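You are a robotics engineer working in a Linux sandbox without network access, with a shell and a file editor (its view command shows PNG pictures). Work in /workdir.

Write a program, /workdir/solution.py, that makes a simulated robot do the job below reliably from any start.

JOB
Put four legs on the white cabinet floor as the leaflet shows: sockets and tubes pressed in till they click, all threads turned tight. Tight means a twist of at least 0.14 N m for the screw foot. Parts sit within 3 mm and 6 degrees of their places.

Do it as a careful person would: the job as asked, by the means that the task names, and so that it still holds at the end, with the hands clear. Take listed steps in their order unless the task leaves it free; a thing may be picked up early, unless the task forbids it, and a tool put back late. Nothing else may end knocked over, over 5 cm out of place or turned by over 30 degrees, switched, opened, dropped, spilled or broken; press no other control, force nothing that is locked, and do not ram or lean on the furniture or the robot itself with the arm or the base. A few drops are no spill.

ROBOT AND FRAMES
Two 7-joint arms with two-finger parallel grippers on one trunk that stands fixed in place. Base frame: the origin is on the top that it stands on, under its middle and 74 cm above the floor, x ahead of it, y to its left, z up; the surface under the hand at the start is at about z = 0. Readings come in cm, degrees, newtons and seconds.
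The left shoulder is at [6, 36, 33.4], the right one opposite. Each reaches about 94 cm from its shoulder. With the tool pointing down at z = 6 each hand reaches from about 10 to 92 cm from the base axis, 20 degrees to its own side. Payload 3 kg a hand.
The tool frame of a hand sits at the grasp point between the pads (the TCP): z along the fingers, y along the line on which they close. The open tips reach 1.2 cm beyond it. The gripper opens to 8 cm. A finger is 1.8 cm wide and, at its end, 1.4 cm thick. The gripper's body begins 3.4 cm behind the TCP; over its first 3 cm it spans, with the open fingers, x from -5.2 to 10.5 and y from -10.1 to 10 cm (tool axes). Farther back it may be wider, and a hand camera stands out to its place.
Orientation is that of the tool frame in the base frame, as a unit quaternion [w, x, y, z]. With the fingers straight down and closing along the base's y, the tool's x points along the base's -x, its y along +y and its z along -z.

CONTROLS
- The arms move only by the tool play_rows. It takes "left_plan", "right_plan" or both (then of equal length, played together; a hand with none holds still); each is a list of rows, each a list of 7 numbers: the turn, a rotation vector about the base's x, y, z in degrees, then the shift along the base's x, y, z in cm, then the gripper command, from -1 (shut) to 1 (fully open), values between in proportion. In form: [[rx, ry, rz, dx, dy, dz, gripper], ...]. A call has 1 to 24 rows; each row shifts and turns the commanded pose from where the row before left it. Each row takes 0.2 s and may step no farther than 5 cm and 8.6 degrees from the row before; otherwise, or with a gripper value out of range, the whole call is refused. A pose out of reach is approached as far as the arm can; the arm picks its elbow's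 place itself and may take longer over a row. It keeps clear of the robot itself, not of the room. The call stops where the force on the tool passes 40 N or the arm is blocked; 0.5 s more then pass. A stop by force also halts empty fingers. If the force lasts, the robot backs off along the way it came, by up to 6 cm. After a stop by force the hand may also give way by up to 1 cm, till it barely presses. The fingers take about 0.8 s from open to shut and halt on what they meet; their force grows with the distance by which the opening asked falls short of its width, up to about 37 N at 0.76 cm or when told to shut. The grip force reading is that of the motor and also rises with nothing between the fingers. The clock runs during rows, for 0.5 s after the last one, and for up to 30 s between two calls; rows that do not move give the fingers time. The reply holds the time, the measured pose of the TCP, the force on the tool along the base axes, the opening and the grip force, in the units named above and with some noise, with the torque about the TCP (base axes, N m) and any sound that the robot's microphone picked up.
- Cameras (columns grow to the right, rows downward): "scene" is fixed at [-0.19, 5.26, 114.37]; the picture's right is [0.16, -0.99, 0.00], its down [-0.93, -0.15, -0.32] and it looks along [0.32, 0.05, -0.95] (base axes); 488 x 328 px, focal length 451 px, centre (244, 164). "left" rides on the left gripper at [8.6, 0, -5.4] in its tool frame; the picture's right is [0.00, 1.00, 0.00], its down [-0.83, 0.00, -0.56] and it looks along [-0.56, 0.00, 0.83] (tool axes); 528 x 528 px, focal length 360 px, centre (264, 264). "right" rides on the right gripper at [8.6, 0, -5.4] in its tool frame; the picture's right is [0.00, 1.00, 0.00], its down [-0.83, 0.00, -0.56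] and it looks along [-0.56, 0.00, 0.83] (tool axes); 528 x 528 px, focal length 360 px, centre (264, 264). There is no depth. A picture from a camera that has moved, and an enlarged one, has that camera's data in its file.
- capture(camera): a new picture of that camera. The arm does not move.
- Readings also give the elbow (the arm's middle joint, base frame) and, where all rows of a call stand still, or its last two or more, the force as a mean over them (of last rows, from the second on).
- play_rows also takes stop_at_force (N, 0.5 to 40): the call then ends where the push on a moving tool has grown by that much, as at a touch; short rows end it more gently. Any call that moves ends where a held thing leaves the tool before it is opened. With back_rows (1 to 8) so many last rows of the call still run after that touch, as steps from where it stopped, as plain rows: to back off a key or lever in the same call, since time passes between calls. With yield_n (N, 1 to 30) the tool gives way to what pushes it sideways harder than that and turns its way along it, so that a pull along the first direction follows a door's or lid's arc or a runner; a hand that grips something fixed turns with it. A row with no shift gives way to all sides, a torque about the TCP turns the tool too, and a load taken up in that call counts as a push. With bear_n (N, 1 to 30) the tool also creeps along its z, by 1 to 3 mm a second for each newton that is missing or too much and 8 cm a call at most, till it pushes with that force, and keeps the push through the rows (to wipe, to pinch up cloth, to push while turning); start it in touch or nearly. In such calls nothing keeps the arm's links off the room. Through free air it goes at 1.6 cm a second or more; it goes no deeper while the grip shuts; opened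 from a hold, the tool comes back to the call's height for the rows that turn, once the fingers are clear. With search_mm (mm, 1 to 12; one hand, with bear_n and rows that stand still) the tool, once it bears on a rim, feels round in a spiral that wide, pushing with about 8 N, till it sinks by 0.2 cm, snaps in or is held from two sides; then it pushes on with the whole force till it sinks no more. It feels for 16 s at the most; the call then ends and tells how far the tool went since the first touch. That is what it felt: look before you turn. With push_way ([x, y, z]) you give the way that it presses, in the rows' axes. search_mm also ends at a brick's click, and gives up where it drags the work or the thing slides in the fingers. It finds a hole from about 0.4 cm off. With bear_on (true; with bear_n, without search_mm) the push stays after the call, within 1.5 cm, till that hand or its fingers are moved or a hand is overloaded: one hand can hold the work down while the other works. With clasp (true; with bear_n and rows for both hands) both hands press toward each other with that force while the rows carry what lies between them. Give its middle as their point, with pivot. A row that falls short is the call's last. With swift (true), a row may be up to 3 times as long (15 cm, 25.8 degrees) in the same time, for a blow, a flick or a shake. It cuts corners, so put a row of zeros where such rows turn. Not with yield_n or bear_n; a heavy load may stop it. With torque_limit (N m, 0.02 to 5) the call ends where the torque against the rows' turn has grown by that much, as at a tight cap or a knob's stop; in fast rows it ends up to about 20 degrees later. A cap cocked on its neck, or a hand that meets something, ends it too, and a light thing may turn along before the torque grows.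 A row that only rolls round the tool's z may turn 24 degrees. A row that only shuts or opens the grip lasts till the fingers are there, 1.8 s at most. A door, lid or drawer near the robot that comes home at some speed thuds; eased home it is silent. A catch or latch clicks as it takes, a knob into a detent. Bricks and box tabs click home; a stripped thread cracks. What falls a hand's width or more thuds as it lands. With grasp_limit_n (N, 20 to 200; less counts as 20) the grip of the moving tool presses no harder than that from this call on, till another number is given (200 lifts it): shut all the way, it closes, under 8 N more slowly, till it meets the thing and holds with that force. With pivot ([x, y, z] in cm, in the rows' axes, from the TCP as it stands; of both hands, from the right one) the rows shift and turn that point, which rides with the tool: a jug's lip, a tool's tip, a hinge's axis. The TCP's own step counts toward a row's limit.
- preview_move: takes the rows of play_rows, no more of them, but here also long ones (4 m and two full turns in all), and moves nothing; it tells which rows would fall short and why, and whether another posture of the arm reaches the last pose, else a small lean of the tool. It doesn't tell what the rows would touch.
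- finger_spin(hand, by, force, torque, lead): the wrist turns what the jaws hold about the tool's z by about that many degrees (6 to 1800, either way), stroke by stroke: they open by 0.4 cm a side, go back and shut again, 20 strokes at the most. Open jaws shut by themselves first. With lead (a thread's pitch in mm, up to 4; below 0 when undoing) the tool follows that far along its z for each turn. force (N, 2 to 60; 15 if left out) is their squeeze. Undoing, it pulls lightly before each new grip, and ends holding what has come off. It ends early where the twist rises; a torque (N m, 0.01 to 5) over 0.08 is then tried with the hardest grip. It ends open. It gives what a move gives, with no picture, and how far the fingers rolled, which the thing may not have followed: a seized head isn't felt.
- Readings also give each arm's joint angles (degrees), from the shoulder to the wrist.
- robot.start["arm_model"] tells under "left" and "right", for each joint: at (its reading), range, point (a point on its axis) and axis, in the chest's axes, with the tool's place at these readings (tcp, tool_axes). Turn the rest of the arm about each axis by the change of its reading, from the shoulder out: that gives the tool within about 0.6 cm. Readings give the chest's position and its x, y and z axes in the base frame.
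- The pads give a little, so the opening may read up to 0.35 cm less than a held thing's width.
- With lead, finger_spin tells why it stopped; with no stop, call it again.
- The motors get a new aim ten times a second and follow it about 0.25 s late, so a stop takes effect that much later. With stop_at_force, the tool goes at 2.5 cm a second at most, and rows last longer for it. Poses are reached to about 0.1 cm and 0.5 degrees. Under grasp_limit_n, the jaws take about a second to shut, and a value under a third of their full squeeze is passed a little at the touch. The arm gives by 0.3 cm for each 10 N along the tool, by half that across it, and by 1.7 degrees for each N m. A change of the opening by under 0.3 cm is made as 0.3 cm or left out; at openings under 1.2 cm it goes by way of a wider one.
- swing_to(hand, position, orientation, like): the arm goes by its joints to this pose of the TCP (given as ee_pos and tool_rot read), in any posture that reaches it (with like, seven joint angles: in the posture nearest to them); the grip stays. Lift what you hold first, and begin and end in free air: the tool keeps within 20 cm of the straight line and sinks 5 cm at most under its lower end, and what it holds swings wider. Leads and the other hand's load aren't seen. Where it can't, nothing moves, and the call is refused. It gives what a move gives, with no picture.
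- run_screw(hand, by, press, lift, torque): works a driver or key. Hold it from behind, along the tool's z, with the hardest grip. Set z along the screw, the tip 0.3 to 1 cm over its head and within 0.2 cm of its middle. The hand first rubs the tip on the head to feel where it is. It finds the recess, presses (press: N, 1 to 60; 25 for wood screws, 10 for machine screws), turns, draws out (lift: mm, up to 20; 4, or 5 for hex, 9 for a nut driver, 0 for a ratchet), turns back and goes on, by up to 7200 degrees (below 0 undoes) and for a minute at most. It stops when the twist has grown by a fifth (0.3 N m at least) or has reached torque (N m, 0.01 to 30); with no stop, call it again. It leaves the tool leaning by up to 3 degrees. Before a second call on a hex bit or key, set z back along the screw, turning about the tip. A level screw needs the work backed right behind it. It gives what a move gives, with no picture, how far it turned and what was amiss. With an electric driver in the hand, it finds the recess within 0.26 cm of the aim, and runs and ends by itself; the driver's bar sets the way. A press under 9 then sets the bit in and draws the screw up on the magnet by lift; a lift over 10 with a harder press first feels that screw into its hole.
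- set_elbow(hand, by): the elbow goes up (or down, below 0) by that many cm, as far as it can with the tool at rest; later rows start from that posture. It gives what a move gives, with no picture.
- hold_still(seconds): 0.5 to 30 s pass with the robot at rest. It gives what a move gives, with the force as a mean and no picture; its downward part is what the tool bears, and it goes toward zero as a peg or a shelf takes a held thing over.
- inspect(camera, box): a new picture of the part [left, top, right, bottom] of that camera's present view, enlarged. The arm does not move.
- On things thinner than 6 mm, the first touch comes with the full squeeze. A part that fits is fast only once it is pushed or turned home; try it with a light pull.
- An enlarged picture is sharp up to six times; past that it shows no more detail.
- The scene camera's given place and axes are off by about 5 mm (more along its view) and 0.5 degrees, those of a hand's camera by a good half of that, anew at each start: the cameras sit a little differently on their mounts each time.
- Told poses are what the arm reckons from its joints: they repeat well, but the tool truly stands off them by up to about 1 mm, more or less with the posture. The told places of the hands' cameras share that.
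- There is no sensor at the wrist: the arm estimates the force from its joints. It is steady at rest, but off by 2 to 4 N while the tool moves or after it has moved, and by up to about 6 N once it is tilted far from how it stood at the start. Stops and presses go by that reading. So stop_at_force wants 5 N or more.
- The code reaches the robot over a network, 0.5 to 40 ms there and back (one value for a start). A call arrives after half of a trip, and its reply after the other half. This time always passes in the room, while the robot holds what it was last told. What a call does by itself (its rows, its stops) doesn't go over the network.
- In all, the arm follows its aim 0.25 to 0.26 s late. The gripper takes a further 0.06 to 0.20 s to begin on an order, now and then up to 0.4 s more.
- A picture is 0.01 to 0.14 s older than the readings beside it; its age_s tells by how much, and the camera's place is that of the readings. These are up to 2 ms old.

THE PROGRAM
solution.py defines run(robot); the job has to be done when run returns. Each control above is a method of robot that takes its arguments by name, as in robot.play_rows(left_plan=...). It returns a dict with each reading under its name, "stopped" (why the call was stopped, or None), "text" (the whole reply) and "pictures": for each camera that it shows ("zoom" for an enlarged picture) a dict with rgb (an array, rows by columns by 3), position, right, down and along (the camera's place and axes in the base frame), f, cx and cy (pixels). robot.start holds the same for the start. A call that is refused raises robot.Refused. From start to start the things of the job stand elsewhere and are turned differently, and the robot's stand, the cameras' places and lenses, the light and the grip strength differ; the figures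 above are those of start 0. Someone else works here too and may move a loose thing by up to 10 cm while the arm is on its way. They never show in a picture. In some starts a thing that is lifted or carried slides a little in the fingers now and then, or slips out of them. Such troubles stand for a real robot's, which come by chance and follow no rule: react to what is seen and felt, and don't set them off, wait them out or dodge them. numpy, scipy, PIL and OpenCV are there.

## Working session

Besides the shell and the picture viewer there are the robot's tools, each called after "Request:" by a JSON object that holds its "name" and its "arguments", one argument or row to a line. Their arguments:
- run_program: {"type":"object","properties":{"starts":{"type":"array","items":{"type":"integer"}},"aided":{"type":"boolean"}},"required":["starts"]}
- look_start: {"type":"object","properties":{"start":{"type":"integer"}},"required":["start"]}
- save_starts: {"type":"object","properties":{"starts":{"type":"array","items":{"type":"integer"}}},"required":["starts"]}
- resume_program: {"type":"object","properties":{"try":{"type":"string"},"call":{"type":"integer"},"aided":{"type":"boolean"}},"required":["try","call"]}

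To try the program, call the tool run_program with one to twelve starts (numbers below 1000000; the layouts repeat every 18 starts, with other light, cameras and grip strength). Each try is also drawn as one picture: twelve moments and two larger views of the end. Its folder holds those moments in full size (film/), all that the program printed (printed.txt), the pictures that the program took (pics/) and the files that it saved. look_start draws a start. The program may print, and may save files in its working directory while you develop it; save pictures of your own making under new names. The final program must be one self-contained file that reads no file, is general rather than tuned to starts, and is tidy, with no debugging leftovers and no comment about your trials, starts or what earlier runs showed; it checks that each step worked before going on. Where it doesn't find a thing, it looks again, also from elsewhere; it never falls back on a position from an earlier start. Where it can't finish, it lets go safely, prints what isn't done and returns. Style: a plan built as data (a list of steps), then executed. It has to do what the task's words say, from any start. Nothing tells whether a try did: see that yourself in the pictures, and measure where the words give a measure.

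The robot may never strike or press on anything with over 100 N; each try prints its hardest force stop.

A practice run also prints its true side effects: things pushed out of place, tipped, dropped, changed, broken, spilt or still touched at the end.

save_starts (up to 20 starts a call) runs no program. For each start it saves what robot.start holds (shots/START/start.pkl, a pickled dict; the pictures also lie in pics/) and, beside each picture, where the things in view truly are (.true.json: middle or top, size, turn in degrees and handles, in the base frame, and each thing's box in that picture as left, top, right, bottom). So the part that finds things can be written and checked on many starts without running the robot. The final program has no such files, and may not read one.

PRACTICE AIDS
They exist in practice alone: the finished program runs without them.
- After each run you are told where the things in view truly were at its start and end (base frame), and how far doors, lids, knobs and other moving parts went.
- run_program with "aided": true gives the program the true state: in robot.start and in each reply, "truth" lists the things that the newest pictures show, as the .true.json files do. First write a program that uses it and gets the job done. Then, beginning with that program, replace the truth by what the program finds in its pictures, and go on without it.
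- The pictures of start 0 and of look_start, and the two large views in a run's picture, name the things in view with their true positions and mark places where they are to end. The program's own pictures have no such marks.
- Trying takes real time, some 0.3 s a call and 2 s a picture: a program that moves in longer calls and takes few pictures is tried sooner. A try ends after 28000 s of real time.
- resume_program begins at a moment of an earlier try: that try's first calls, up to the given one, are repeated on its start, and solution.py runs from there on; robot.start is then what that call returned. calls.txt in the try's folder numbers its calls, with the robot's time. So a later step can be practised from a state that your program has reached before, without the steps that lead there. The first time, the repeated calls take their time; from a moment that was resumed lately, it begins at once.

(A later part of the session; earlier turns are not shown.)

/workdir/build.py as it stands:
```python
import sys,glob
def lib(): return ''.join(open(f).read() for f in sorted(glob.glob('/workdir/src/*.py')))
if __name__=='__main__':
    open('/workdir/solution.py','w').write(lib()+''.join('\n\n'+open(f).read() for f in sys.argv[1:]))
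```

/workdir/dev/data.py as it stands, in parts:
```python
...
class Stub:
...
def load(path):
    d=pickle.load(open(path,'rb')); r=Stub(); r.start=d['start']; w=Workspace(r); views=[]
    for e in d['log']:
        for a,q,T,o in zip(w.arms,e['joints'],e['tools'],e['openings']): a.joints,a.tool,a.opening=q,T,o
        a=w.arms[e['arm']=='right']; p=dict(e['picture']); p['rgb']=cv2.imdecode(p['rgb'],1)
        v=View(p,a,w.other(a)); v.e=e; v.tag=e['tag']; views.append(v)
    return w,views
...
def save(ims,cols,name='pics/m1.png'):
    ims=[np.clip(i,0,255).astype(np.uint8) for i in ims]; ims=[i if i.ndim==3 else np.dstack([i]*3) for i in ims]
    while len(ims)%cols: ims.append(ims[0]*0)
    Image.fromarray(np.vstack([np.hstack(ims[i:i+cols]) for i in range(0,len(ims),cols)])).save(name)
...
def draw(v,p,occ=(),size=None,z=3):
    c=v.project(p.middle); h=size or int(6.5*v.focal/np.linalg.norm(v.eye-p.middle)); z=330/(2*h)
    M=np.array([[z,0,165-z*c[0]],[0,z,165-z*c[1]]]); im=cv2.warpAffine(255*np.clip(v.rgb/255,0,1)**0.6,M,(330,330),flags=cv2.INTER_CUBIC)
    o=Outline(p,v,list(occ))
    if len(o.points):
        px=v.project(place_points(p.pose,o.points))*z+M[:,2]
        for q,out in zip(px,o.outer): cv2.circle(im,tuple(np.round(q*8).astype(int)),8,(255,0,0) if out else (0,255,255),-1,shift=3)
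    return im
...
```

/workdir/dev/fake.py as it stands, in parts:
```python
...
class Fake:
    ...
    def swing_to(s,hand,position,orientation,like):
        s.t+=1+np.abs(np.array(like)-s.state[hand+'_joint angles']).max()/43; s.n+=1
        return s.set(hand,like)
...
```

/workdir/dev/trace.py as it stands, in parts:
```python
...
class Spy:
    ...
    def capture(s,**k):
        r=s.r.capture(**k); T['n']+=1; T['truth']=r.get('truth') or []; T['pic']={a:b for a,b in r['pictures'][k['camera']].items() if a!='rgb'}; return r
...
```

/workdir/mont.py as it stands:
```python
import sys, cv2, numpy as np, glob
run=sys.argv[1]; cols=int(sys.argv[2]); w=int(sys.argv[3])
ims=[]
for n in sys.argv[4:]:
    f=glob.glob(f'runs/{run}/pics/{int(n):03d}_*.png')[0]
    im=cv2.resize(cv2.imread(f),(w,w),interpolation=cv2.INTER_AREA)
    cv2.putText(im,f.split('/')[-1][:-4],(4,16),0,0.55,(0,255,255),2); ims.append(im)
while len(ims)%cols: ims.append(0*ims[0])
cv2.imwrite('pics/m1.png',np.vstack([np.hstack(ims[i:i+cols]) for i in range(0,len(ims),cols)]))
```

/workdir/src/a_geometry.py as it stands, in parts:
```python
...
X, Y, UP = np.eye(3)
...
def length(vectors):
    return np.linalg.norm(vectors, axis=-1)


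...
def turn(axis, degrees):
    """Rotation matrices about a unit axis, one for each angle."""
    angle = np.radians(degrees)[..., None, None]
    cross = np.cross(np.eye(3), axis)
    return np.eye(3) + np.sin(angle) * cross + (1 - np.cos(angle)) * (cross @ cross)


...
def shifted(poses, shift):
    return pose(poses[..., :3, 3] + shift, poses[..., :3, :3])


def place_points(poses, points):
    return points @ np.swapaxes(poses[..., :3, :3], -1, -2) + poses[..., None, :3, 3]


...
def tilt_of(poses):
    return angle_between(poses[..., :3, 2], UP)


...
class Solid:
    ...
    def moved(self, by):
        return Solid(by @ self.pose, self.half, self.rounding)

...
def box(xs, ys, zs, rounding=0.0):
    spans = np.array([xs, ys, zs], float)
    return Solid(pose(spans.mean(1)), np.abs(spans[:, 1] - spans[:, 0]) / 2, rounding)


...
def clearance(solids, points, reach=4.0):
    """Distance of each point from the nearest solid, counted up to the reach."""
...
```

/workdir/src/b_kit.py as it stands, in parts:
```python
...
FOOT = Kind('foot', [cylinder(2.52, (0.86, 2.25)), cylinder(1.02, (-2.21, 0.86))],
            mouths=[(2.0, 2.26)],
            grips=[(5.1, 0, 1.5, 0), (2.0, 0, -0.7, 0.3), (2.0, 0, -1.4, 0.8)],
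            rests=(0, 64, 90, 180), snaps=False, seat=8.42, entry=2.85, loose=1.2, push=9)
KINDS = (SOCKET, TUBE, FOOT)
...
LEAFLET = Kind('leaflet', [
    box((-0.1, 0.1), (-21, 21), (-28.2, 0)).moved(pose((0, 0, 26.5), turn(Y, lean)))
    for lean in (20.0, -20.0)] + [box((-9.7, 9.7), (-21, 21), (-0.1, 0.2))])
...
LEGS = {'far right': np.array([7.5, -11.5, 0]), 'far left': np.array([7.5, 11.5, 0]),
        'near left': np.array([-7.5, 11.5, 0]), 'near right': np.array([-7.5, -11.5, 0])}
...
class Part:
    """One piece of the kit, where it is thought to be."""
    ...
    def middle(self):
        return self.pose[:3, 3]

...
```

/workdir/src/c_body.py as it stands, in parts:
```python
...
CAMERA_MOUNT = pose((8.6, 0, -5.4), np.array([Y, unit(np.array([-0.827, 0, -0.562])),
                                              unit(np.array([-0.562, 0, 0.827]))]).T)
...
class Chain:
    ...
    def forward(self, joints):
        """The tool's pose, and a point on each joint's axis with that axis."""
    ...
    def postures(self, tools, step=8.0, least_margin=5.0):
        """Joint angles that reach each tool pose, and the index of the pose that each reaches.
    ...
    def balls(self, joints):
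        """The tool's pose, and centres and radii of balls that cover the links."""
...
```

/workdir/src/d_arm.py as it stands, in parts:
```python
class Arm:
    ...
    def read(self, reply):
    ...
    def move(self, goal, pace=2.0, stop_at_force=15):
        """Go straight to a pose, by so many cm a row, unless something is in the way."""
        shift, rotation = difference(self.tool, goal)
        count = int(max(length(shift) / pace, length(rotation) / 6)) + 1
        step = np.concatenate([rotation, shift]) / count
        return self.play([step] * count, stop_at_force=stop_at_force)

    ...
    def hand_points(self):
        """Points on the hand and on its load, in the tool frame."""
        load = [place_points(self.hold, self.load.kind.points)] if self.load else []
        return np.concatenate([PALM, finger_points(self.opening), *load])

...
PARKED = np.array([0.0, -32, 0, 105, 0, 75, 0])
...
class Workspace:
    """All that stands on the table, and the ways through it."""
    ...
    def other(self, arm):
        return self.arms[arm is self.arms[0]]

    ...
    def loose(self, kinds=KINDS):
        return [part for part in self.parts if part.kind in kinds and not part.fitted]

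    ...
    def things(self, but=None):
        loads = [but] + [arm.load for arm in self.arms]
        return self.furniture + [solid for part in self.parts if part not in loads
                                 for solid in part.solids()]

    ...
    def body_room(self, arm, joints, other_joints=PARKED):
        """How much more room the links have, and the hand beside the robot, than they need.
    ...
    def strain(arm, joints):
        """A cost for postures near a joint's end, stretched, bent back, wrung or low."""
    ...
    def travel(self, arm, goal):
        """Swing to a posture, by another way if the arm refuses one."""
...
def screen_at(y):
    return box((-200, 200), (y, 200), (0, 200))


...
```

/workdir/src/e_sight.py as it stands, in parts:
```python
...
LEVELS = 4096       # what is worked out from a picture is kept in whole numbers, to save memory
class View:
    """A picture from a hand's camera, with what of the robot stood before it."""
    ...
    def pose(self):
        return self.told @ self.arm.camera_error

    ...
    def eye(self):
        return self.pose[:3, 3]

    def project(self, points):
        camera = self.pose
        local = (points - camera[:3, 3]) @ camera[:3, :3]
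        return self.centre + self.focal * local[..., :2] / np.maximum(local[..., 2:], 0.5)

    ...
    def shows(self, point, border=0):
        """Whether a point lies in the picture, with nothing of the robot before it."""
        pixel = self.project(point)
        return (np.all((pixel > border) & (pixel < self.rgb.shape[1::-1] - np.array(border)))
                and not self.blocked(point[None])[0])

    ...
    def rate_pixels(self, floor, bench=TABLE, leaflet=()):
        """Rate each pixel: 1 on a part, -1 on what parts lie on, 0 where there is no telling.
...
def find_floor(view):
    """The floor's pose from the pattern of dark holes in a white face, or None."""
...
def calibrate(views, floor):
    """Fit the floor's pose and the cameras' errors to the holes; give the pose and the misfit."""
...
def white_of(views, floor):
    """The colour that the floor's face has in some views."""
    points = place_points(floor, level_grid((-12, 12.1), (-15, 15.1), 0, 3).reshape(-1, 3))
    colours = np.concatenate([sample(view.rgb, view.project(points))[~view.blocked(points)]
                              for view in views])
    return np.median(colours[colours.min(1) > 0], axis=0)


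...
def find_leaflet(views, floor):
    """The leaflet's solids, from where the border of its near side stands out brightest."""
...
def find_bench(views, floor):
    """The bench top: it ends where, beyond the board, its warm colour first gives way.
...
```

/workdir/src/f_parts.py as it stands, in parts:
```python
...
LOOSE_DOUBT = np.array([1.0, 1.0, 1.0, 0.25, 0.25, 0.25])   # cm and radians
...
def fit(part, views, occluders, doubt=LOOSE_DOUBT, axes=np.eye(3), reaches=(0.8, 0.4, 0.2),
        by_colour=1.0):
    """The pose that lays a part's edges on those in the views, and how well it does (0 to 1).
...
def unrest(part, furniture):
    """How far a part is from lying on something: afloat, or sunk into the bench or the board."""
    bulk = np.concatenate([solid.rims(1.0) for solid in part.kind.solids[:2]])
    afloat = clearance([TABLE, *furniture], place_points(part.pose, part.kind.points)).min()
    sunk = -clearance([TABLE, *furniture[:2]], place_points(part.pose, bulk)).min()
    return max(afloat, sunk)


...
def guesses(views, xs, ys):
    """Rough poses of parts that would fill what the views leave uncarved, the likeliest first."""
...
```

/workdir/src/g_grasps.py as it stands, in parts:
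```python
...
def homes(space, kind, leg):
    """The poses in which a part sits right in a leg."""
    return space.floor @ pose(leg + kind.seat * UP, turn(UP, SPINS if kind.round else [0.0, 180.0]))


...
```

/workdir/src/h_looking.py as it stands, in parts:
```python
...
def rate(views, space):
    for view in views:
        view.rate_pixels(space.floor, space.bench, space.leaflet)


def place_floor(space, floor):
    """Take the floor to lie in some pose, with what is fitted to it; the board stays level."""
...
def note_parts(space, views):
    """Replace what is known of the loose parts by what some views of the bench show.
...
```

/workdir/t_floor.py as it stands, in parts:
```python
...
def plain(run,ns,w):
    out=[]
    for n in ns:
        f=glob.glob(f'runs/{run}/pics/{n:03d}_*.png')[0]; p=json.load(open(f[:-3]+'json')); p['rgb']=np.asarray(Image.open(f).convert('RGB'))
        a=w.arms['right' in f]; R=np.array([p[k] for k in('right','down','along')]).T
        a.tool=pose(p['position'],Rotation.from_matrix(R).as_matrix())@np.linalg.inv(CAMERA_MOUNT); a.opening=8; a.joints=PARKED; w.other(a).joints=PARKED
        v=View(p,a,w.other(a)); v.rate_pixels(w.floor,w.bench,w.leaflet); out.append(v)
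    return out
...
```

```bash
cd /workdir && cat > dev/plain.py <<'E'
"""Rebuild views from a run of the clean file (no trace): postures are guessed by IK."""
import build,sys,pickle,glob,time,json; exec(build.lib()); exec(open('/workdir/dev/data.py').read())
class Plain:
    def __init__(s,run,start):
        s.path='/workdir/runs/'+run; r=Stub(); r.start=pickle.load(open('/workdir/shots/%d/start.pkl'%start,'rb')); s.w=Workspace(r)
        s.w.screen=screen_at(70); s.w.furniture=[]
        s.pics={int(f.split('/')[-1].split('_')[0]):f for f in glob.glob(s.path+'/pics/*.png') if not f.split('/')[-1].startswith('000_')}
        s.order=sorted(s.pics)
    def view(s,n,opening=8.0):
        f=s.pics[n]; p=json.load(open(f[:-4]+'.json')); p['rgb']=np.asarray(Image.open(f).convert('RGB')); w=s.w
        a=w.arms['right' in f.split('/')[-1]]; o=w.other(a); o.joints=PARKED.copy(); a.joints=PARKED.copy()
        cam=pose(p['position'],Rotation.from_matrix(np.array([p[k] for k in('right','down','along')]).T).as_matrix())
        a.tool=cam@np.linalg.inv(CAMERA_MOUNT); a.opening=opening
        js,_=a.chain.postures(a.tool[None],step=4.0,least_margin=1.0)
        if len(js): a.joints=js[np.argmin(w.strain(a,js)+np.abs(js-PARKED).max(1)/250)]
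        v=View(p,a,o); v.k=n
        if a.white is not None: v.rate_pixels(w.floor,w.bench,w.leaflet)
        return v
    def bearings(s,n=19):
        w=s.w; vs=[s.view(k) for k in s.order[:n]]; w.floor=find_floor(vs[0]); vs=vs[1:]
        w.floor,e=calibrate(vs,w.floor); print('calib',len(e),np.std(e),w.floor[:3,3])
        for arm in w.arms: arm.white=white_of([v for v in vs if v.arm is arm],w.floor); print('white',arm.white)
        rate(vs,w); w.leaflet=find_leaflet(vs,w.floor); rate(vs,w); w.bench=find_bench(vs,w.floor); rate(vs,w)
        w.screen=screen_at(w.bench.high[1]+5.5); place_floor(w,w.floor); return vs
def pd(p): return '%s %s t%d q%.2f'%(p.kind.name,p.middle.round(1),round(tilt_of(p.pose)),p.quality)
E
cat > t_290.py <<'E'
exec(open('dev/plain.py').read())
r=Plain('069_start290',290); w=r.w
print([(k,r.pics[k].split('_')[-1][0]) for k in r.order[:24]])
vs=r.bearings()
print(w.bench.low,w.bench.high)
print(note_parts(w,vs)); print('\n'.join(pd(p) for p in w.parts))
pickle.dump(1,open('/tmp/x','wb'))
# later survey
w.parts=[]
for kind in KINDS:
    for name,leg in LEGS.items():
        if kind is FOOT and name.startswith('near'): continue
        w.parts.append(Part(kind,homes(w,kind,leg)[0],fitted=True))
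vs=[r.view(k) for k in r.order if 776<=k<=830]
print(note_parts(w,vs)); print('\n'.join(pd(p) for p in w.loose()))
xs,ys,_=np.transpose([w.bench.low,w.bench.high]); c=np.array([42.5,26.5,3.7])
g=[p for p in guesses(vs,xs,ys) if length(p.middle-c)<6]
print(len(g))
for p in g:
    print(pd(p),end=' -> ')
    showing=sorted((v for v in vs if v.shows(p.middle)),key=lambda v:length(v.eye-p.middle))
    for re in ((0.8,),(0.5,0.25)):
        p.pose,q=fit(p,showing[:4],w.things(),reaches=re); print(p.middle.round(1),round(tilt_of(p.pose)),'q%.2f unrest %.2f'%(q,unrest(p,w.furniture)),end=' | ')
    print([v.k for v in showing])
E
OMP_NUM_THREADS=1 python t_290.py; cat shots/290/pics/000_scene.true.json | python -c "
import json,sys
d=json.load(sys.stdin)
for t in (d if isinstance(d,list) else d.get('things',d)): print({k:v for k,v in t.items() if k in('name','centre','tilt','top')})"
```

```text
[(8, 'l'), (12, 'l'), (15, 'l'), (19, 'l'), (22, 'l'), (26, 'l'), (29, 'l'), (33, 'l'), (36, 'l'), (40, 'l'), (46, 'r'), (49, 'r'), (53, 'r'), (56, 'r'), (60, 'r'), (63, 'r'), (67, 'r'), (70, 'r'), (74, 'r'), (78, 'r'), (81, 'r'), (86, 'r'), (96, 'r'), (99, 'r')]
calib 170 0.3304800879912022 [28.69  2.07  3.3 ]
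white [179. 172. 157.]
white [184. 182. 172.]
[-12.84 -57.96 -46.7 ] [72.72 61.59  0.  ]
True
socket [ 24.9 -43.9   2.1] t26 q0.95
tube [ 37.8 -30.6   3.3] t89 q0.73
tube [  2.1 -22.6   1.7] t89 q0.72
socket [25.5 44.7  3.6] t2 q0.72
foot [ 41.7 -22.3   3.7] t4 q0.63
socket [ 26.2 -30.9   3.6] t5 q0.60
foot [ 49.3 -40.1   1.9] t66 q0.55
tube [16.7 49.5  1.8] t93 q0.53
socket [23.  26.5  3.7] t5 q0.49
tube [34.9 30.7  3.2] t85 q0.49
foot [46.1 34.1  3.4] t3 q0.40
foot [41.7 26.7  3.8] t1 q0.26
False
foot [ 49.3 -40.1   1.9] t66 q0.50
15
socket [41.7 26.5  5.6] t25 q0.49 -> [41.7 26.7  5.6] 27 q-0.34 unrest -0.06 | [41.9 26.9  5.4] 25 q-0.30 unrest -0.18 | [815, 809, 801, 806, 812, 821]
socket [41.2 26.5  4.7] t25 q0.46 -> [41.1 26.5  4.9] 26 q-0.20 unrest -0.48 | [41.  26.5  5.1] 27 q-0.21 unrest -0.56 | [815, 809, 801, 806, 812, 821]
socket [41.2 26.5  5.9] t104 q0.50 -> [41.2 26.5  5.9] 103 q-0.15 unrest -0.13 | [41.1 26.4  5.8] 103 q-0.13 unrest -0.19 | [815, 809, 801, 806, 812, 821]
socket [41.7 27.   5.9] t104 q0.49 -> [41.9 27.   5.9] 105 q-0.12 unrest -0.10 | [42.  27.   5.9] 107 q-0.14 unrest -0.03 | [815, 809, 801, 806, 812, 821]
tube [41.7 26.5  4. ] t0 q0.74 -> [42.1 26.9  4.3] 10 q0.16 unrest 1.47 | [42.  27.1  4.7] 13 q0.22 unrest 1.11 | [815, 809, 801, 806, 812, 821]
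tube [41.7 26.5  5.6] t180 q0.77 -> [41.8 26.7  5.9] 171 q0.11 unrest -0.13 | [41.7 27.   6.1] 168 q0.20 unrest -0.28 | [815, 809, 801, 806, 812, 821]
foot [42.2 26.5  3.7] t0 q0.61 -> [41.9 26.6  3.7] 3 q0.20 unrest 0.07 | [42.  26.6  3.6] 5 q0.18 unrest 0.15 | [815, 809, 801, 806, 812, 821]
foot [41.2 25.5  5.3] t64 q0.72 -> [41.2 25.7  5.4] 54 q0.08 unrest -0.15 | [41.1 25.7  5.5] 52 q0.08 unrest -0.11 | [815, 809, 801, 806, 812, 821]
foot [40.7 27.   5.3] t64 q0.70 -> [40.7 26.9  5.4] 57 q0.01 unrest 0.11 | [40.7 27.1  5.4] 51 q0.09 unrest -0.10 | [815, 809, 801, 806, 812, 821]
foot [41.7 27.5  6. ] t90 q0.68 -> [41.6 27.5  6. ] 90 q-0.04 unrest 0.02 | [41.6 27.4  6. ] 89 q-0.01 unrest 0.07 | [815, 809, 801, 806, 812, 821]
foot [42.7 26.5  6. ] t90 q0.64 -> [42.6 26.4  6.1] 88 q-0.06 unrest 0.12 | [42.6 26.4  6.1] 87 q-0.05 unrest 0.17 | [815, 809, 801, 806, 812, 821]
foot [41.7 26.   5.8] t180 q0.70 -> [41.6 26.2  5.9] 169 q0.21 unrest -0.15 | [41.6 26.3  5.9] 169 q0.19 unrest -0.22 | [815, 809, 801, 806, 812, 821]
foot [41.7 28.5  3.3] t64 q0.57 -> [41.4 28.   3.6] 54 q0.08 unrest 0.02 | [41.4 27.7  3.5] 47 q0.18 unrest 0.19 | [815, 809, 801, 806, 812, 821]
foot [41.7 28.5  3.3] t64 q0.45 -> [42.1 28.2  3.5] 56 q0.02 unrest -0.01 | [42.3 27.8  3.5] 52 q0.09 unrest 0.13 | [815, 809, 801, 806, 812, 821]
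foot [41.7 28.5  4. ] t90 q0.47 -> [41.8 28.5  4.3] 85 q-0.01 unrest -0.37 | [41.9 28.3  4.2] 80 q0.01 unrest -0.39 | [815, 809, 801, 806, 812, 821]
{'name': 'leg socket', 'centre': [23.0, 26.5, 3.8], 'tilt': 0}
{'name': 'leg socket', 'centre': [25.6, 44.5, 3.6], 'tilt': 0}
{'name': 'leg socket', 'centre': [24.9, -44.0, 2.0], 'tilt': 25}
{'name': 'leg socket', 'centre': [26.3, -30.7, 3.8], 'tilt': 5}
{'name': 'leg tube', 'centre': [34.9, 30.7, 3.2], 'tilt': 90}
{'name': 'leg tube', 'centre': [16.7, 49.4, 1.7], 'tilt': 90}
{'name': 'leg tube', 'centre': [2.1, -22.6, 1.7], 'tilt': 90}
{'name': 'leg tube', 'centre': [37.8, -30.7, 3.2], 'tilt': 90}
{'name': 'screw foot', 'centre': [41.7, 26.5, 3.8], 'tilt': 0}
{'name': 'screw foot', 'centre': [46.0, 34.0, 3.8], 'tilt': 0}
{'name': 'screw foot', 'centre': [41.7, -22.5, 3.8], 'tilt': 0}
{'name': 'screw foot', 'centre': [49.4, -40.1, 1.9], 'tilt': 64}
{'name': 'leg leaflet', 'centre': [60.7, 0.2, 13.3], 'tilt': 0}
{'name': 'cabinet floor', 'centre': [28.7, 2.0, 2.4], 'tilt': 0}
{'name': 'leg kit board', 'centre': [30.5, 2.0, 1.8], 'tilt': 0}
```

```bash
cd /workdir && cat >> t_290.py <<'E'
p=Part(FOOT,pose((41.7,26.5,3.8)))
ims=[];ims2=[];ims3=[]
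for k in (815,809,801,806,812,821):
    v=next(v for v in vs if v.k==k)
    print(k,v.eye.round(),'q %.2f edges only %.2f'%(fit(p,[v],w.things(),doubt=LOOSE_DOUBT/30,reaches=(0.25,))[1],fit(p,[v],w.things(),doubt=LOOSE_DOUBT/30,reaches=(0.25,),by_colour=0)[1]))
    ims.append(draw(v,p,w.things())); rgb=v.rgb
    for store,img in ((ims2,v.rating),(ims3,v.filling)):
        v.rgb=np.dstack([(255*((img/LEVELS+1)/2)**(1/0.6))]*3); store.append(draw(v,p,w.things()))
    v.rgb=rgb
    px=v.project(np.array([41.7,26.5,6.0])).round().astype(int); print('   colour',v.rgb[px[1]-2:px[1]+3,px[0]-2:px[0]+3].mean((0,1)))
save([cv2.resize(np.float32(i),(250,250)) for i in ims+ims2+ims3],6)
E
OMP_NUM_THREADS=1 python t_290.py | tail -12
```

```text
815 [31. 26. 45.] q 0.10 edges only 0.29
   colour [28.28 26.56 24.44]
809 [43. 28. 49.] q 0.07 edges only 0.26
   colour [31.12 30.12 26.  ]
801 [17. -6. 27.] q 0.36 edges only 0.52
   colour [108.32 102.92  94.16]
806 [46. 11. 52.] q -0.14 edges only 0.17
   colour [38.24 36.84 31.76]
812 [51. 42. 53.] q 0.07 edges only 0.31
   colour [30.2  29.4  26.52]
821 [17. 12. 49.] q -0.04 edges only 0.26
   colour [28.2  26.92 24.6 ]
```

View /workdir/pics/m1.png

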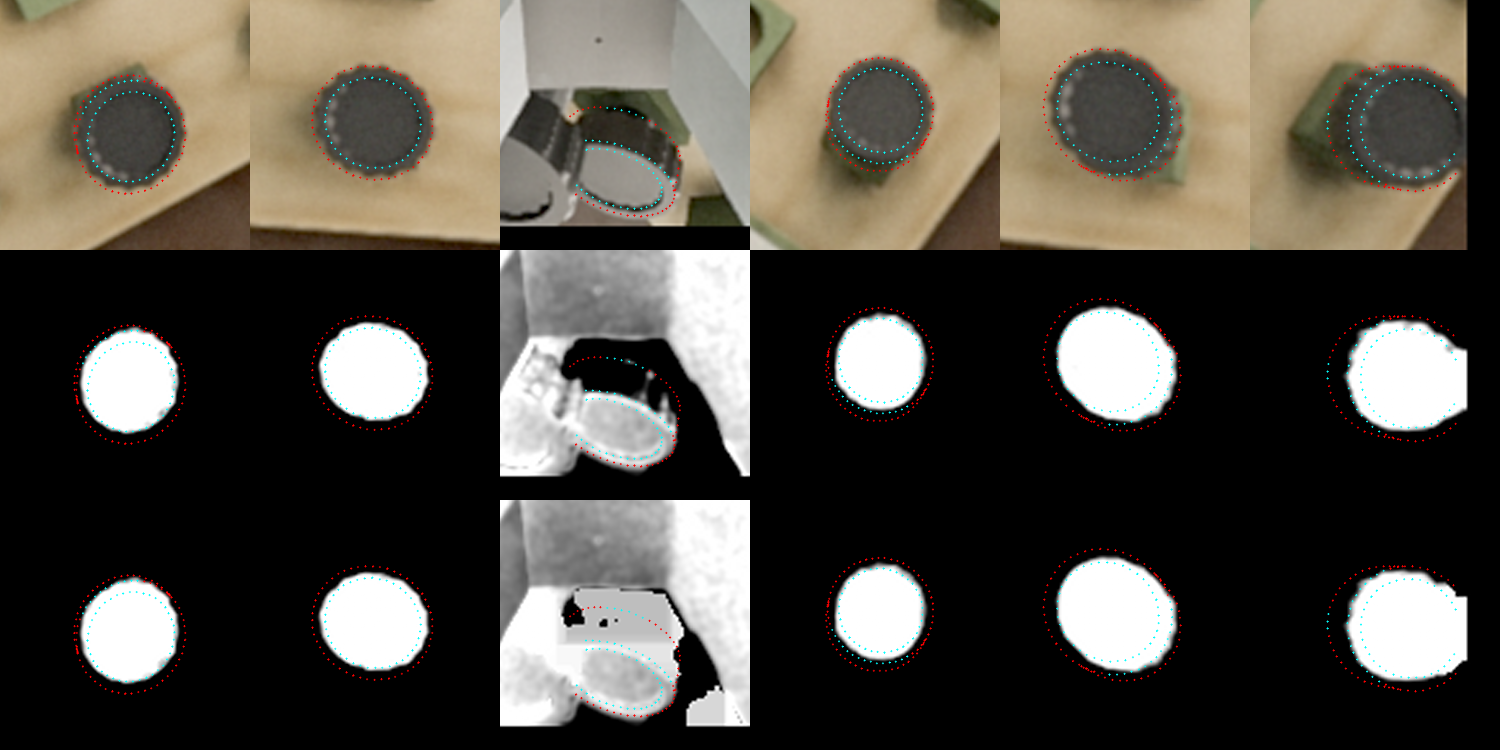

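```bash
cd /workdir && cat > solution.py <<'E'
def run(robot):
    print(robot.start['text'])
    print(robot.start.get('stopped'))
    robot.capture(camera='scene')
    robot.capture(camera='right')
    robot.capture(camera='left')
E
ls -d runs/*/trace.pkl | wc -l; ls -d runs/*/data.pkl | wc -l; df -h . | tail -1
```

```text
143
8
/dev/vda        252G  9.0G   73G  12% /
```

Request:
{"name": "resume_program", "arguments": {
  "try": "069_start290",
  "call": 713,
  "aided": true
}}

```text
start 290: the program ran to its end; ended at 1337 s after 3 calls; force stops 1, the hardest at 42 N; side effects: none; picture: runs/071_start290/film.png
truly, at the start (base frame, cm): leg socket middle [23.0, 26.5, 3.8], turned -90.0 degrees; leg socket middle [25.6, 44.5, 3.6], turned -88.0 degrees; leg socket middle [24.9, -44.0, 2.0], turned -74.0 degrees; leg socket middle [26.3, -30.7, 3.8], turned 33.0 degrees; leg tube middle [34.9, 30.7, 3.2], turned -144.0 degrees; leg tube middle [16.7, 49.4, 1.7], turned 49.0 degrees; leg tube middle [2.1, -22.6, 1.7], turned -162.0 degrees; leg tube middle [37.8, -30.7, 3.2], turned 157.0 degrees; screw foot middle [41.7, 26.5, 3.8], turned -90.0 degrees; screw foot middle [46.0, 34.0, 3.8], turned -25.0 degrees; screw foot middle [41.7, -22.5, 3.8], turned -90.0 degrees; screw foot middle [49.4, -40.1, 1.9], turned 55.0 degrees; leg leaflet middle [60.7, 0.2, 13.3], turned -92.0 degrees; cabinet floor middle [28.7, 2.0, 2.4], turned -90.0 degrees; leg kit board middle [30.5, 2.0, 1.8], turned -90.0 degrees
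truly, at the end (base frame, cm): leg socket middle [36.2, -9.5, 4.3], turned -90.0 degrees; leg socket middle [21.2, -9.5, 4.3], turned -90.0 degrees; leg socket middle [21.2, 13.5, 4.3], turned -90.0 degrees; leg socket middle [36.2, 13.5, 4.3], turned 90.0 degrees; leg tube middle [36.2, -9.5, 8.3], turned 111.0 degrees; leg tube middle [21.2, 13.5, 8.3], turned 133.0 degrees; leg tube middle [21.2, -9.5, 8.4], turned 133.0 degrees; leg tube middle [36.2, 13.5, 8.3], turned -75.0 degrees; screw foot middle [41.7, 26.5, 3.8], turned -86.0 degrees; screw foot middle [36.2, 13.5, 11.7], turned -38.0 degrees; screw foot middle [36.2, -9.5, 11.7], turned -77.0 degrees; screw foot middle [49.4, -40.1, 1.9], turned 55.0 degrees; leg leaflet middle [60.7, 0.2, 13.3], turned -92.0 degrees
time: 1336.7
left_ee_pos: [48.95, 36.06, 70.81]
left_tool_rot: [0.274, 0.002, 0.962, -0.001]
left_ft_force: [0.2, 1.2, -0.7]
left_wrist_torque: [-0.21, -0.12, -0.17]
left_opening: 7.62
left_grasp_force: 0.1
left_joint angles: [-0.1, -31.9, 0.0, 104.8, 0.2, 75.3, -0.3]
left_elbow: [-3.7, 36.0, 64.61]
right_ee_pos: [54.89, -40.09, 8.46]
right_tool_rot: [-0.307, 0.001, 0.952, 0.0]
right_ft_force: [0.9, -1.3, -2.3]
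right_wrist_torque: [0.4, 0.28, -0.08]
right_opening: 0.0
right_grasp_force: 18.7
right_joint angles: [14.9, 34.4, -20.2, 109.6, 8.4, 74.2, -10.5]
right_elbow: [30.1, -32.51, 55.08]
the right forearm leant on something, up to 8 N
chest position: [-0.01, 0.01, 33.39]
chest axes: [[1.0, 0.0, 0.0], [0.0, 1.0, 0.0], [0.0, 0.0, 1.0]]
stops so far: 1, the hardest at 42 N
None
```

```bash
cd /workdir && cp solution_069.py solution.py && ls runs | tail -3
```

```text
069_start408
069_start409
071_start290
```

```bash
cd /workdir && md5sum solution.py solution_069.py && ls runs/071_start290 runs/071_start290/film && ls runs/071_start290/pics | tail -5 && tail -8 runs/071_start290/calls.txt
```

```text
0afff0445ed96b807d1d1c062dfc6751  solution.py
0afff0445ed96b807d1d1c062dfc6751  solution_069.py
runs/071_start290:
calls.txt
film
film.png
pics
printed.txt
solution.py

runs/071_start290/film:
00_0s.png
01_34s.png
02_101s.png
03_152s.png
04_216s.png
05_302s.png
06_472s.png
07_650s.png
08_808s.png
09_957s.png
10_1212s.png
11_1337s.png
773_scene.png
774_right.json
774_right.png
775_left.json
775_left.png
709 1331.1 s capture
710 1333.1 s swing_to
711 1334.2 s hold_still
712 1334.2 s capture
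713 1336.7 s swing_to
714 1336.7 s capture
715 1336.7 s capture
716 1336.8 s capture
```

View /workdir/runs/071_start290/film.png

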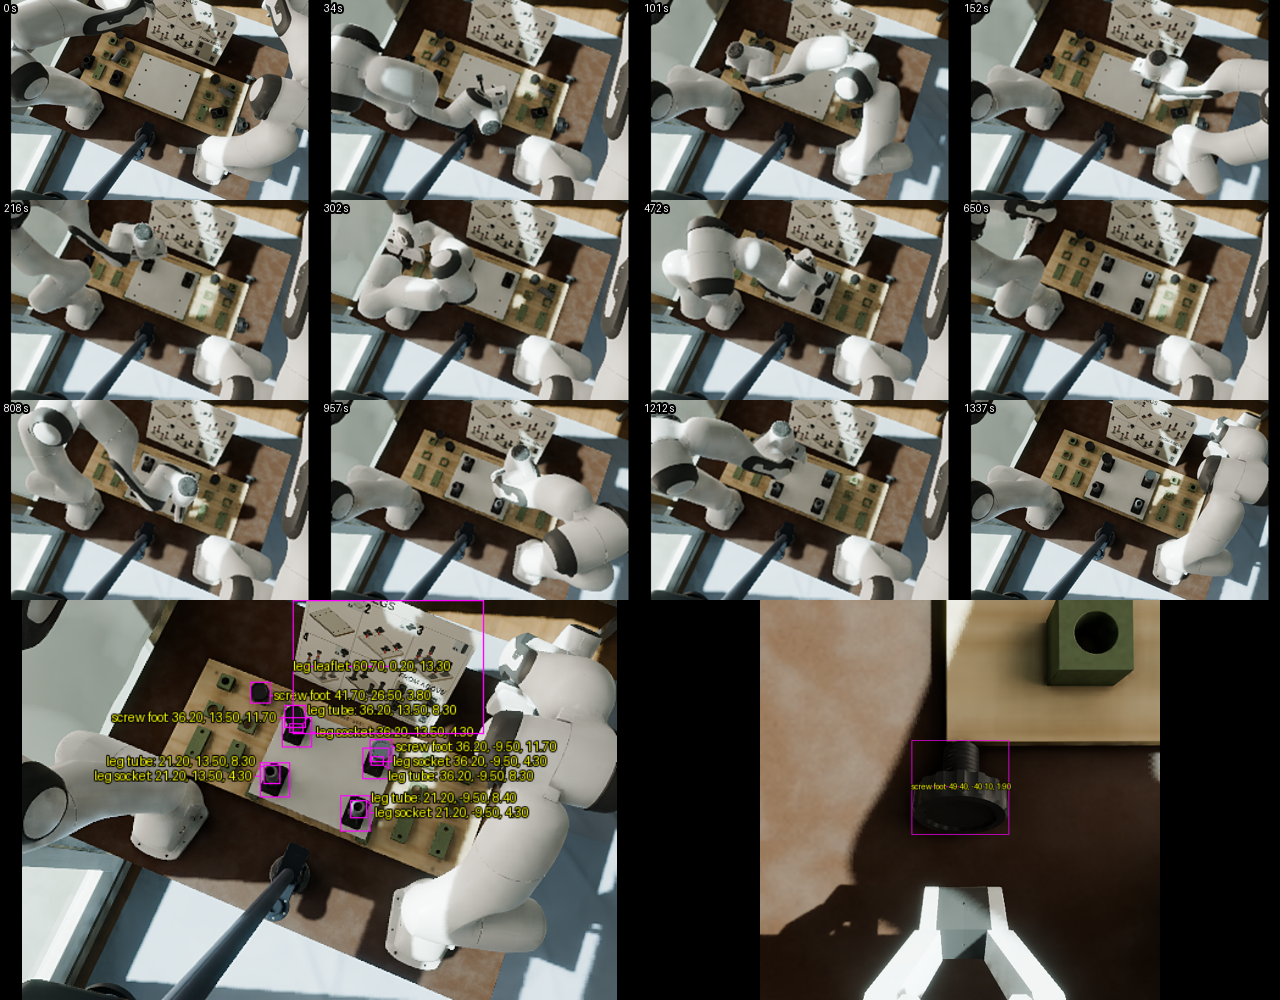

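```bash
cd /workdir && cat > t_290b.py <<'E'
exec(open('dev/plain.py').read())
r=Plain('069_start290',290); w=r.w
vs=r.bearings(); note_parts(w,vs)
base=w.leaflet[2]; print('leaflet est',base.pose[:3,3],np.degrees(np.arctan2(base.pose[1,0],base.pose[0,0])))
print([t for t in json.load(open('shots/290/pics/000_scene.true.json')) if 'leaflet' in t['name']] if isinstance(json.load(open('shots/290/pics/000_scene.true.json')),list) else [t for t in json.load(open('shots/290/pics/000_scene.true.json'))['things'] if 'leaflet' in t['name']])
true=[s.moved(pose((60.7,0.2,0),turn(UP,-2.0))) for s in LEAFLET.solids]
a=w.arms[1]; end=np.array([14.9, 34.4, -20.2, 109.6, 8.4, 74.2, -10.5])
v=r.view(771); print('tool',a.tool[:3,3])
js,_=a.chain.postures(a.tool[None],step=8.0)
c=w.strain(a,js); room=w.body_room(a,js)
for i in np.argsort(c)[:14]:
    line=np.linspace(js[i],end,21); tool,cs,rs=a.chain.balls(line)
    g=clearance(true,cs,reach=30)-rs; ge=clearance(w.leaflet,cs,reach=30)-rs
    k=np.unravel_index(g.argmin(),g.shape)
    hand=clearance(true,place_points(tool,a.hand_points()),reach=30).min()
    print(js[i].round(),'strain %.1f room %.1f | true gap %.1f at step %d ball %d (start %.1f) est %.1f hand %.1f'%(c[i],room[i],g.min(),k[0],k[1],g[0].min(),ge.min(),hand))
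E
OMP_NUM_THREADS=1 python t_290b.py; python mont.py 069_start290 3 420 768 771 776 779 782 981
```

```text
calib 170 0.3304800879912022 [28.69  2.07  3.3 ]
white [179. 172. 157.]
white [184. 182. 172.]
leaflet est [60.67  0.19  0.05] -2.2308890152263037
[{'name': 'leg leaflet', 'centre': [60.7, 0.2, 13.3], 'size': [42.0, 19.3, 26.5], 'yaw': -92.0, 'tilt': 0, 'foot_top_z': [0.0, 26.5], 'box': [222, 0, 378, 108]}]
tool [ 57.34 -34.1   13.72]
[-21.  44.  31.  90. -21. 102.  61.] strain 0.0 room 2.5 | true gap 1.4 at step 9 ball 28 (start 5.1) est 1.4 hand 2.4
[ -5.  40.  11.  91. -11.  99.  53.] strain 0.0 room 2.5 | true gap 2.5 at step 8 ball 28 (start 4.2) est 2.5 hand 3.4
[ 12.  40. -10.  91.  -1.  98.  45.] strain 0.0 room 2.5 | true gap 2.8 at step 7 ball 28 (start 3.5) est 2.9 hand 3.7
[ 28.  44. -29.  91.   9.  99.  37.] strain 0.0 room 2.1 | true gap 2.7 at step 5 ball 28 (start 3.0) est 2.8 hand 3.7
[ 40.  51. -46.  90.  18. 101.  29.] strain 0.0 room 1.6 | true gap 2.0 at step 4 ball 25 (start 2.6) est 2.1 hand 3.7
[-33.  53.  49.  89. -31. 107.  69.] strain 0.1 room 2.5 | true gap -0.3 at step 8 ball 28 (start 6.0) est -0.3 hand 1.0
[ 49.  60. -60.  89.  29. 105.  21.] strain 0.2 room 0.9 | true gap 1.1 at step 4 ball 25 (start 1.8) est 1.2 hand 3.7
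[-41.  64.  64.  88. -42. 114.  77.] strain 0.2 room 2.1 | true gap -2.8 at step 8 ball 28 (start 6.0) est -2.8 hand 0.5
[ 55.  72. -72.  88.  40. 112.  13.] strain 0.4 room -0.8 | true gap -0.4 at step 3 ball 24 (start 0.1) est -0.3 hand 3.7
[-46.  79.  79.  86. -55. 124.  85.] strain 0.6 room 0.3 | true gap -5.6 at step 6 ball 28 (start 6.0) est -5.7 hand -0.1
[ 57.  87. -85.  86.  52. 121.   5.] strain 1.5 room -3.4 | true gap -2.4 at step 0 ball 23 (start -2.4) est -2.4 hand 3.7
[-140.  -51.  134.   90.   18.  101.   29.] strain 3.2 room 1.6 | true gap 2.6 at step 0 ball 25 (start 2.6) est 2.6 hand 2.6
[ 147.  -53. -131.   89.  -31.  107.   69.] strain 3.6 room 2.5 | true gap 5.2 at step 20 ball 28 (start 6.0) est 5.2 hand 3.7
[-131.  -60.  120.   89.   29.  105.   21.] strain 3.9 room 0.9 | true gap 1.8 at step 0 ball 25 (start 1.8) est 1.9 hand 1.8
```

View /workdir/pics/m1.png

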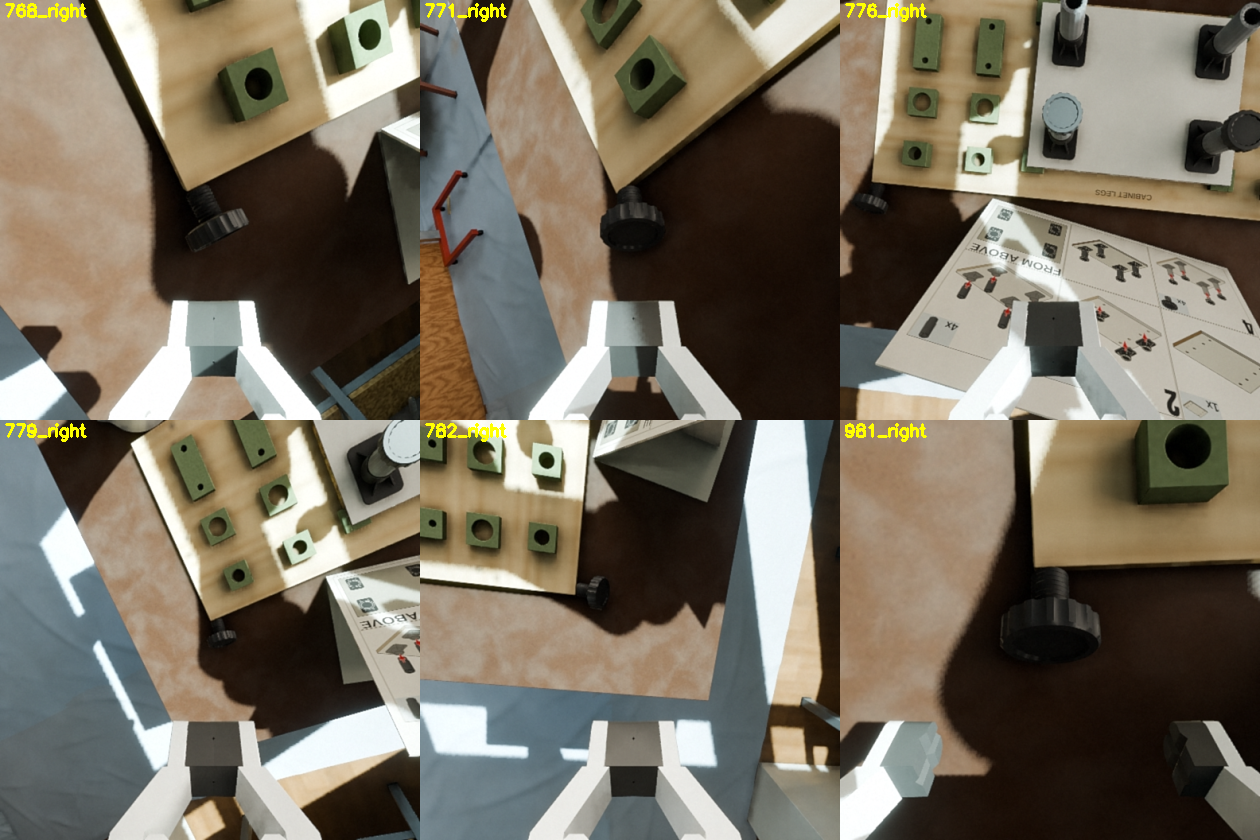

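```bash
cd /workdir && cat > dev/x_forearm.py <<'E'
def run(robot):
    w=Workspace(robot); a=w.arms[1]
    true=[s.moved(pose((60.7,0.2,0),turn(UP,-2.0))) for s in LEAFLET.solids]
    w.screen=screen_at(66); w.furniture=true+[box((10,50),(-45,45),(0,7))]
    end=np.array([14.9, 34.4, -20.2, 109.6, 8.4, 74.2, -10.5])
    def go(q):
        goal=a.chain.forward(q)[0]; x,y,z,s=Rotation.from_matrix(goal[:3,:3]).as_quat().tolist()
        r=robot.swing_to(hand='right',position=goal[:3,3].tolist(),orientation=[s,x,y,z],like=q.tolist()); a.read(r)
        return [l for l in r['text'].splitlines() if 'leant' in l or 'blocked' in l]
    def gap(q):
        _,cs,rs=a.chain.balls(q); g=clearance(true,cs,reach=30)-rs
        k=np.unravel_index(g.argmin(),g.shape)[-1]
        return '%.1f (ball %d)'%(g.min(),k)
    a.move(shifted(a.tool,12*UP)); w.arms[0].move(shifted(w.arms[0].tool,12*UP))
    for q in ([12,40,-10,91,-1,98,45],[-5,40,11,91,-11,99,53],[-21,44,31,90,-21,102,61]):
        q=np.array(q,float)
        w.travel(a,q); q0=a.joints
        print('from',q0.round(),'model gap',gap(np.linspace(q0,end,41)),'->',go(end),a.joints.round())
        a.move(shifted(a.tool,8*UP))
    w.travel(a,q); q0=a.joints
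    for p in np.linspace(q0,end,15)[1:9]:
        said=go(p); print('step',a.joints.round(),'model gap',gap(a.joints),said)
        if said: break
    robot.capture(camera='scene')
E
python build.py dev/x_forearm.py
```

```text
(no output)
```

Request:
{"name": "run_program", "arguments": {
  "starts": [290],
  "aided": true
}}

```text
start 290: the program ran to its end; ended at 45 s after 22 calls; force stops 0; side effects: none; picture: runs/072_start290/film.png
truly, at the start (base frame, cm): leg socket middle [23.0, 26.5, 3.8], turned -90.0 degrees; leg socket middle [25.6, 44.5, 3.6], turned -88.0 degrees; leg socket middle [24.9, -44.0, 2.0], turned -74.0 degrees; leg socket middle [26.3, -30.7, 3.8], turned 33.0 degrees; leg tube middle [34.9, 30.7, 3.2], turned -144.0 degrees; leg tube middle [16.7, 49.4, 1.7], turned 49.0 degrees; leg tube middle [2.1, -22.6, 1.7], turned -162.0 degrees; leg tube middle [37.8, -30.7, 3.2], turned 157.0 degrees; screw foot middle [41.7, 26.5, 3.8], turned -90.0 degrees; screw foot middle [46.0, 34.0, 3.8], turned -25.0 degrees; screw foot middle [41.7, -22.5, 3.8], turned -90.0 degrees; screw foot middle [49.4, -40.1, 1.9], turned 55.0 degrees; leg leaflet middle [60.7, 0.2, 13.3], turned -92.0 degrees; cabinet floor middle [28.7, 2.0, 2.4], turned -90.0 degrees; leg kit board middle [30.5, 2.0, 1.8], turned -90.0 degrees
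truly, at the end (base frame, cm): leg socket middle [23.0, 26.5, 3.8], turned -90.0 degrees; leg socket middle [25.6, 44.5, 3.6], turned -88.0 degrees; leg socket middle [24.9, -44.0, 2.0], turned -74.0 degrees; leg socket middle [26.3, -30.7, 3.8], turned 33.0 degrees; leg tube middle [34.9, 30.7, 3.2], turned -144.0 degrees; leg tube middle [16.7, 49.4, 1.7], turned 49.0 degrees; leg tube middle [2.1, -22.6, 1.7], turned -162.0 degrees; leg tube middle [37.8, -30.7, 3.2], turned 157.0 degrees; screw foot middle [41.7, 26.5, 3.8], turned -90.0 degrees; screw foot middle [46.0, 34.0, 3.8], turned -25.0 degrees; screw foot middle [41.7, -22.5, 3.8], turned -90.0 degrees; screw foot middle [49.4, -40.1, 1.9], turned 55.0 degrees; leg leaflet middle [60.7, 0.2, 13.3], turned -92.0 degrees
from [ 12.  40. -10.  91.  -1.  98.  45.] model gap 3.2 (ball 28) -> [] [ 14.  34. -19. 110.   8.  74. -10.]
from [ -5.  40.  12.  91. -11.  99.  53.] model gap 2.6 (ball 28) -> [] [ 14.  34. -19. 110.   8.  74. -10.]
from [-19.  43.  28.  90. -19. 102.  60.] model gap 2.1 (ball 28) -> [] [ 14.  34. -19. 110.   8.  74. -10.]
step [-18.  43.  26.  92. -18. 100.  56.] model gap 4.7 (ball 28) []
step [-15.  42.  23.  93. -16.  98.  51.] model gap 3.9 (ball 28) []
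step [-10.  41.  16.  94. -13.  95.  44.] model gap 2.8 (ball 28) []
step [-11.  41.  17.  95. -13.  94.  41.] model gap 2.6 (ball 28) []
step [ -7.  40.  11.  97. -10.  92.  35.] model gap 2.2 (ball 28) []
step [-4. 39.  7. 98. -7. 90. 30.] model gap 2.0 (ball 28) []
step [ -2.  39.   4. 100.  -6.  88.  25.] model gap 2.0 (ball 28) []
step [  0.  38.   0. 101.  -3.  86.  20.] model gap 2.3 (ball 28) []
```

```bash
cd /workdir && cp solution_069.py solution.py && cat $(ls -d runs/* | tail -1)/printed.txt
```

```text
from [ 12.  40. -10.  91.  -1.  98.  45.] model gap 3.2 (ball 28) -> [] [ 14.  34. -19. 110.   8.  74. -10.]
from [ -5.  40.  12.  91. -11.  99.  53.] model gap 2.6 (ball 28) -> [] [ 14.  34. -19. 110.   8.  74. -10.]
from [-19.  43.  28.  90. -19. 102.  60.] model gap 2.1 (ball 28) -> [] [ 14.  34. -19. 110.   8.  74. -10.]
step [-18.  43.  26.  92. -18. 100.  56.] model gap 4.7 (ball 28) []
step [-15.  42.  23.  93. -16.  98.  51.] model gap 3.9 (ball 28) []
step [-10.  41.  16.  94. -13.  95.  44.] model gap 2.8 (ball 28) []
step [-11.  41.  17.  95. -13.  94.  41.] model gap 2.6 (ball 28) []
step [ -7.  40.  11.  97. -10.  92.  35.] model gap 2.2 (ball 28) []
step [-4. 39.  7. 98. -7. 90. 30.] model gap 2.0 (ball 28) []
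step [ -2.  39.   4. 100.  -6.  88.  25.] model gap 2.0 (ball 28) []
step [  0.  38.   0. 101.  -3.  86.  20.] model gap 2.3 (ball 28) []
```

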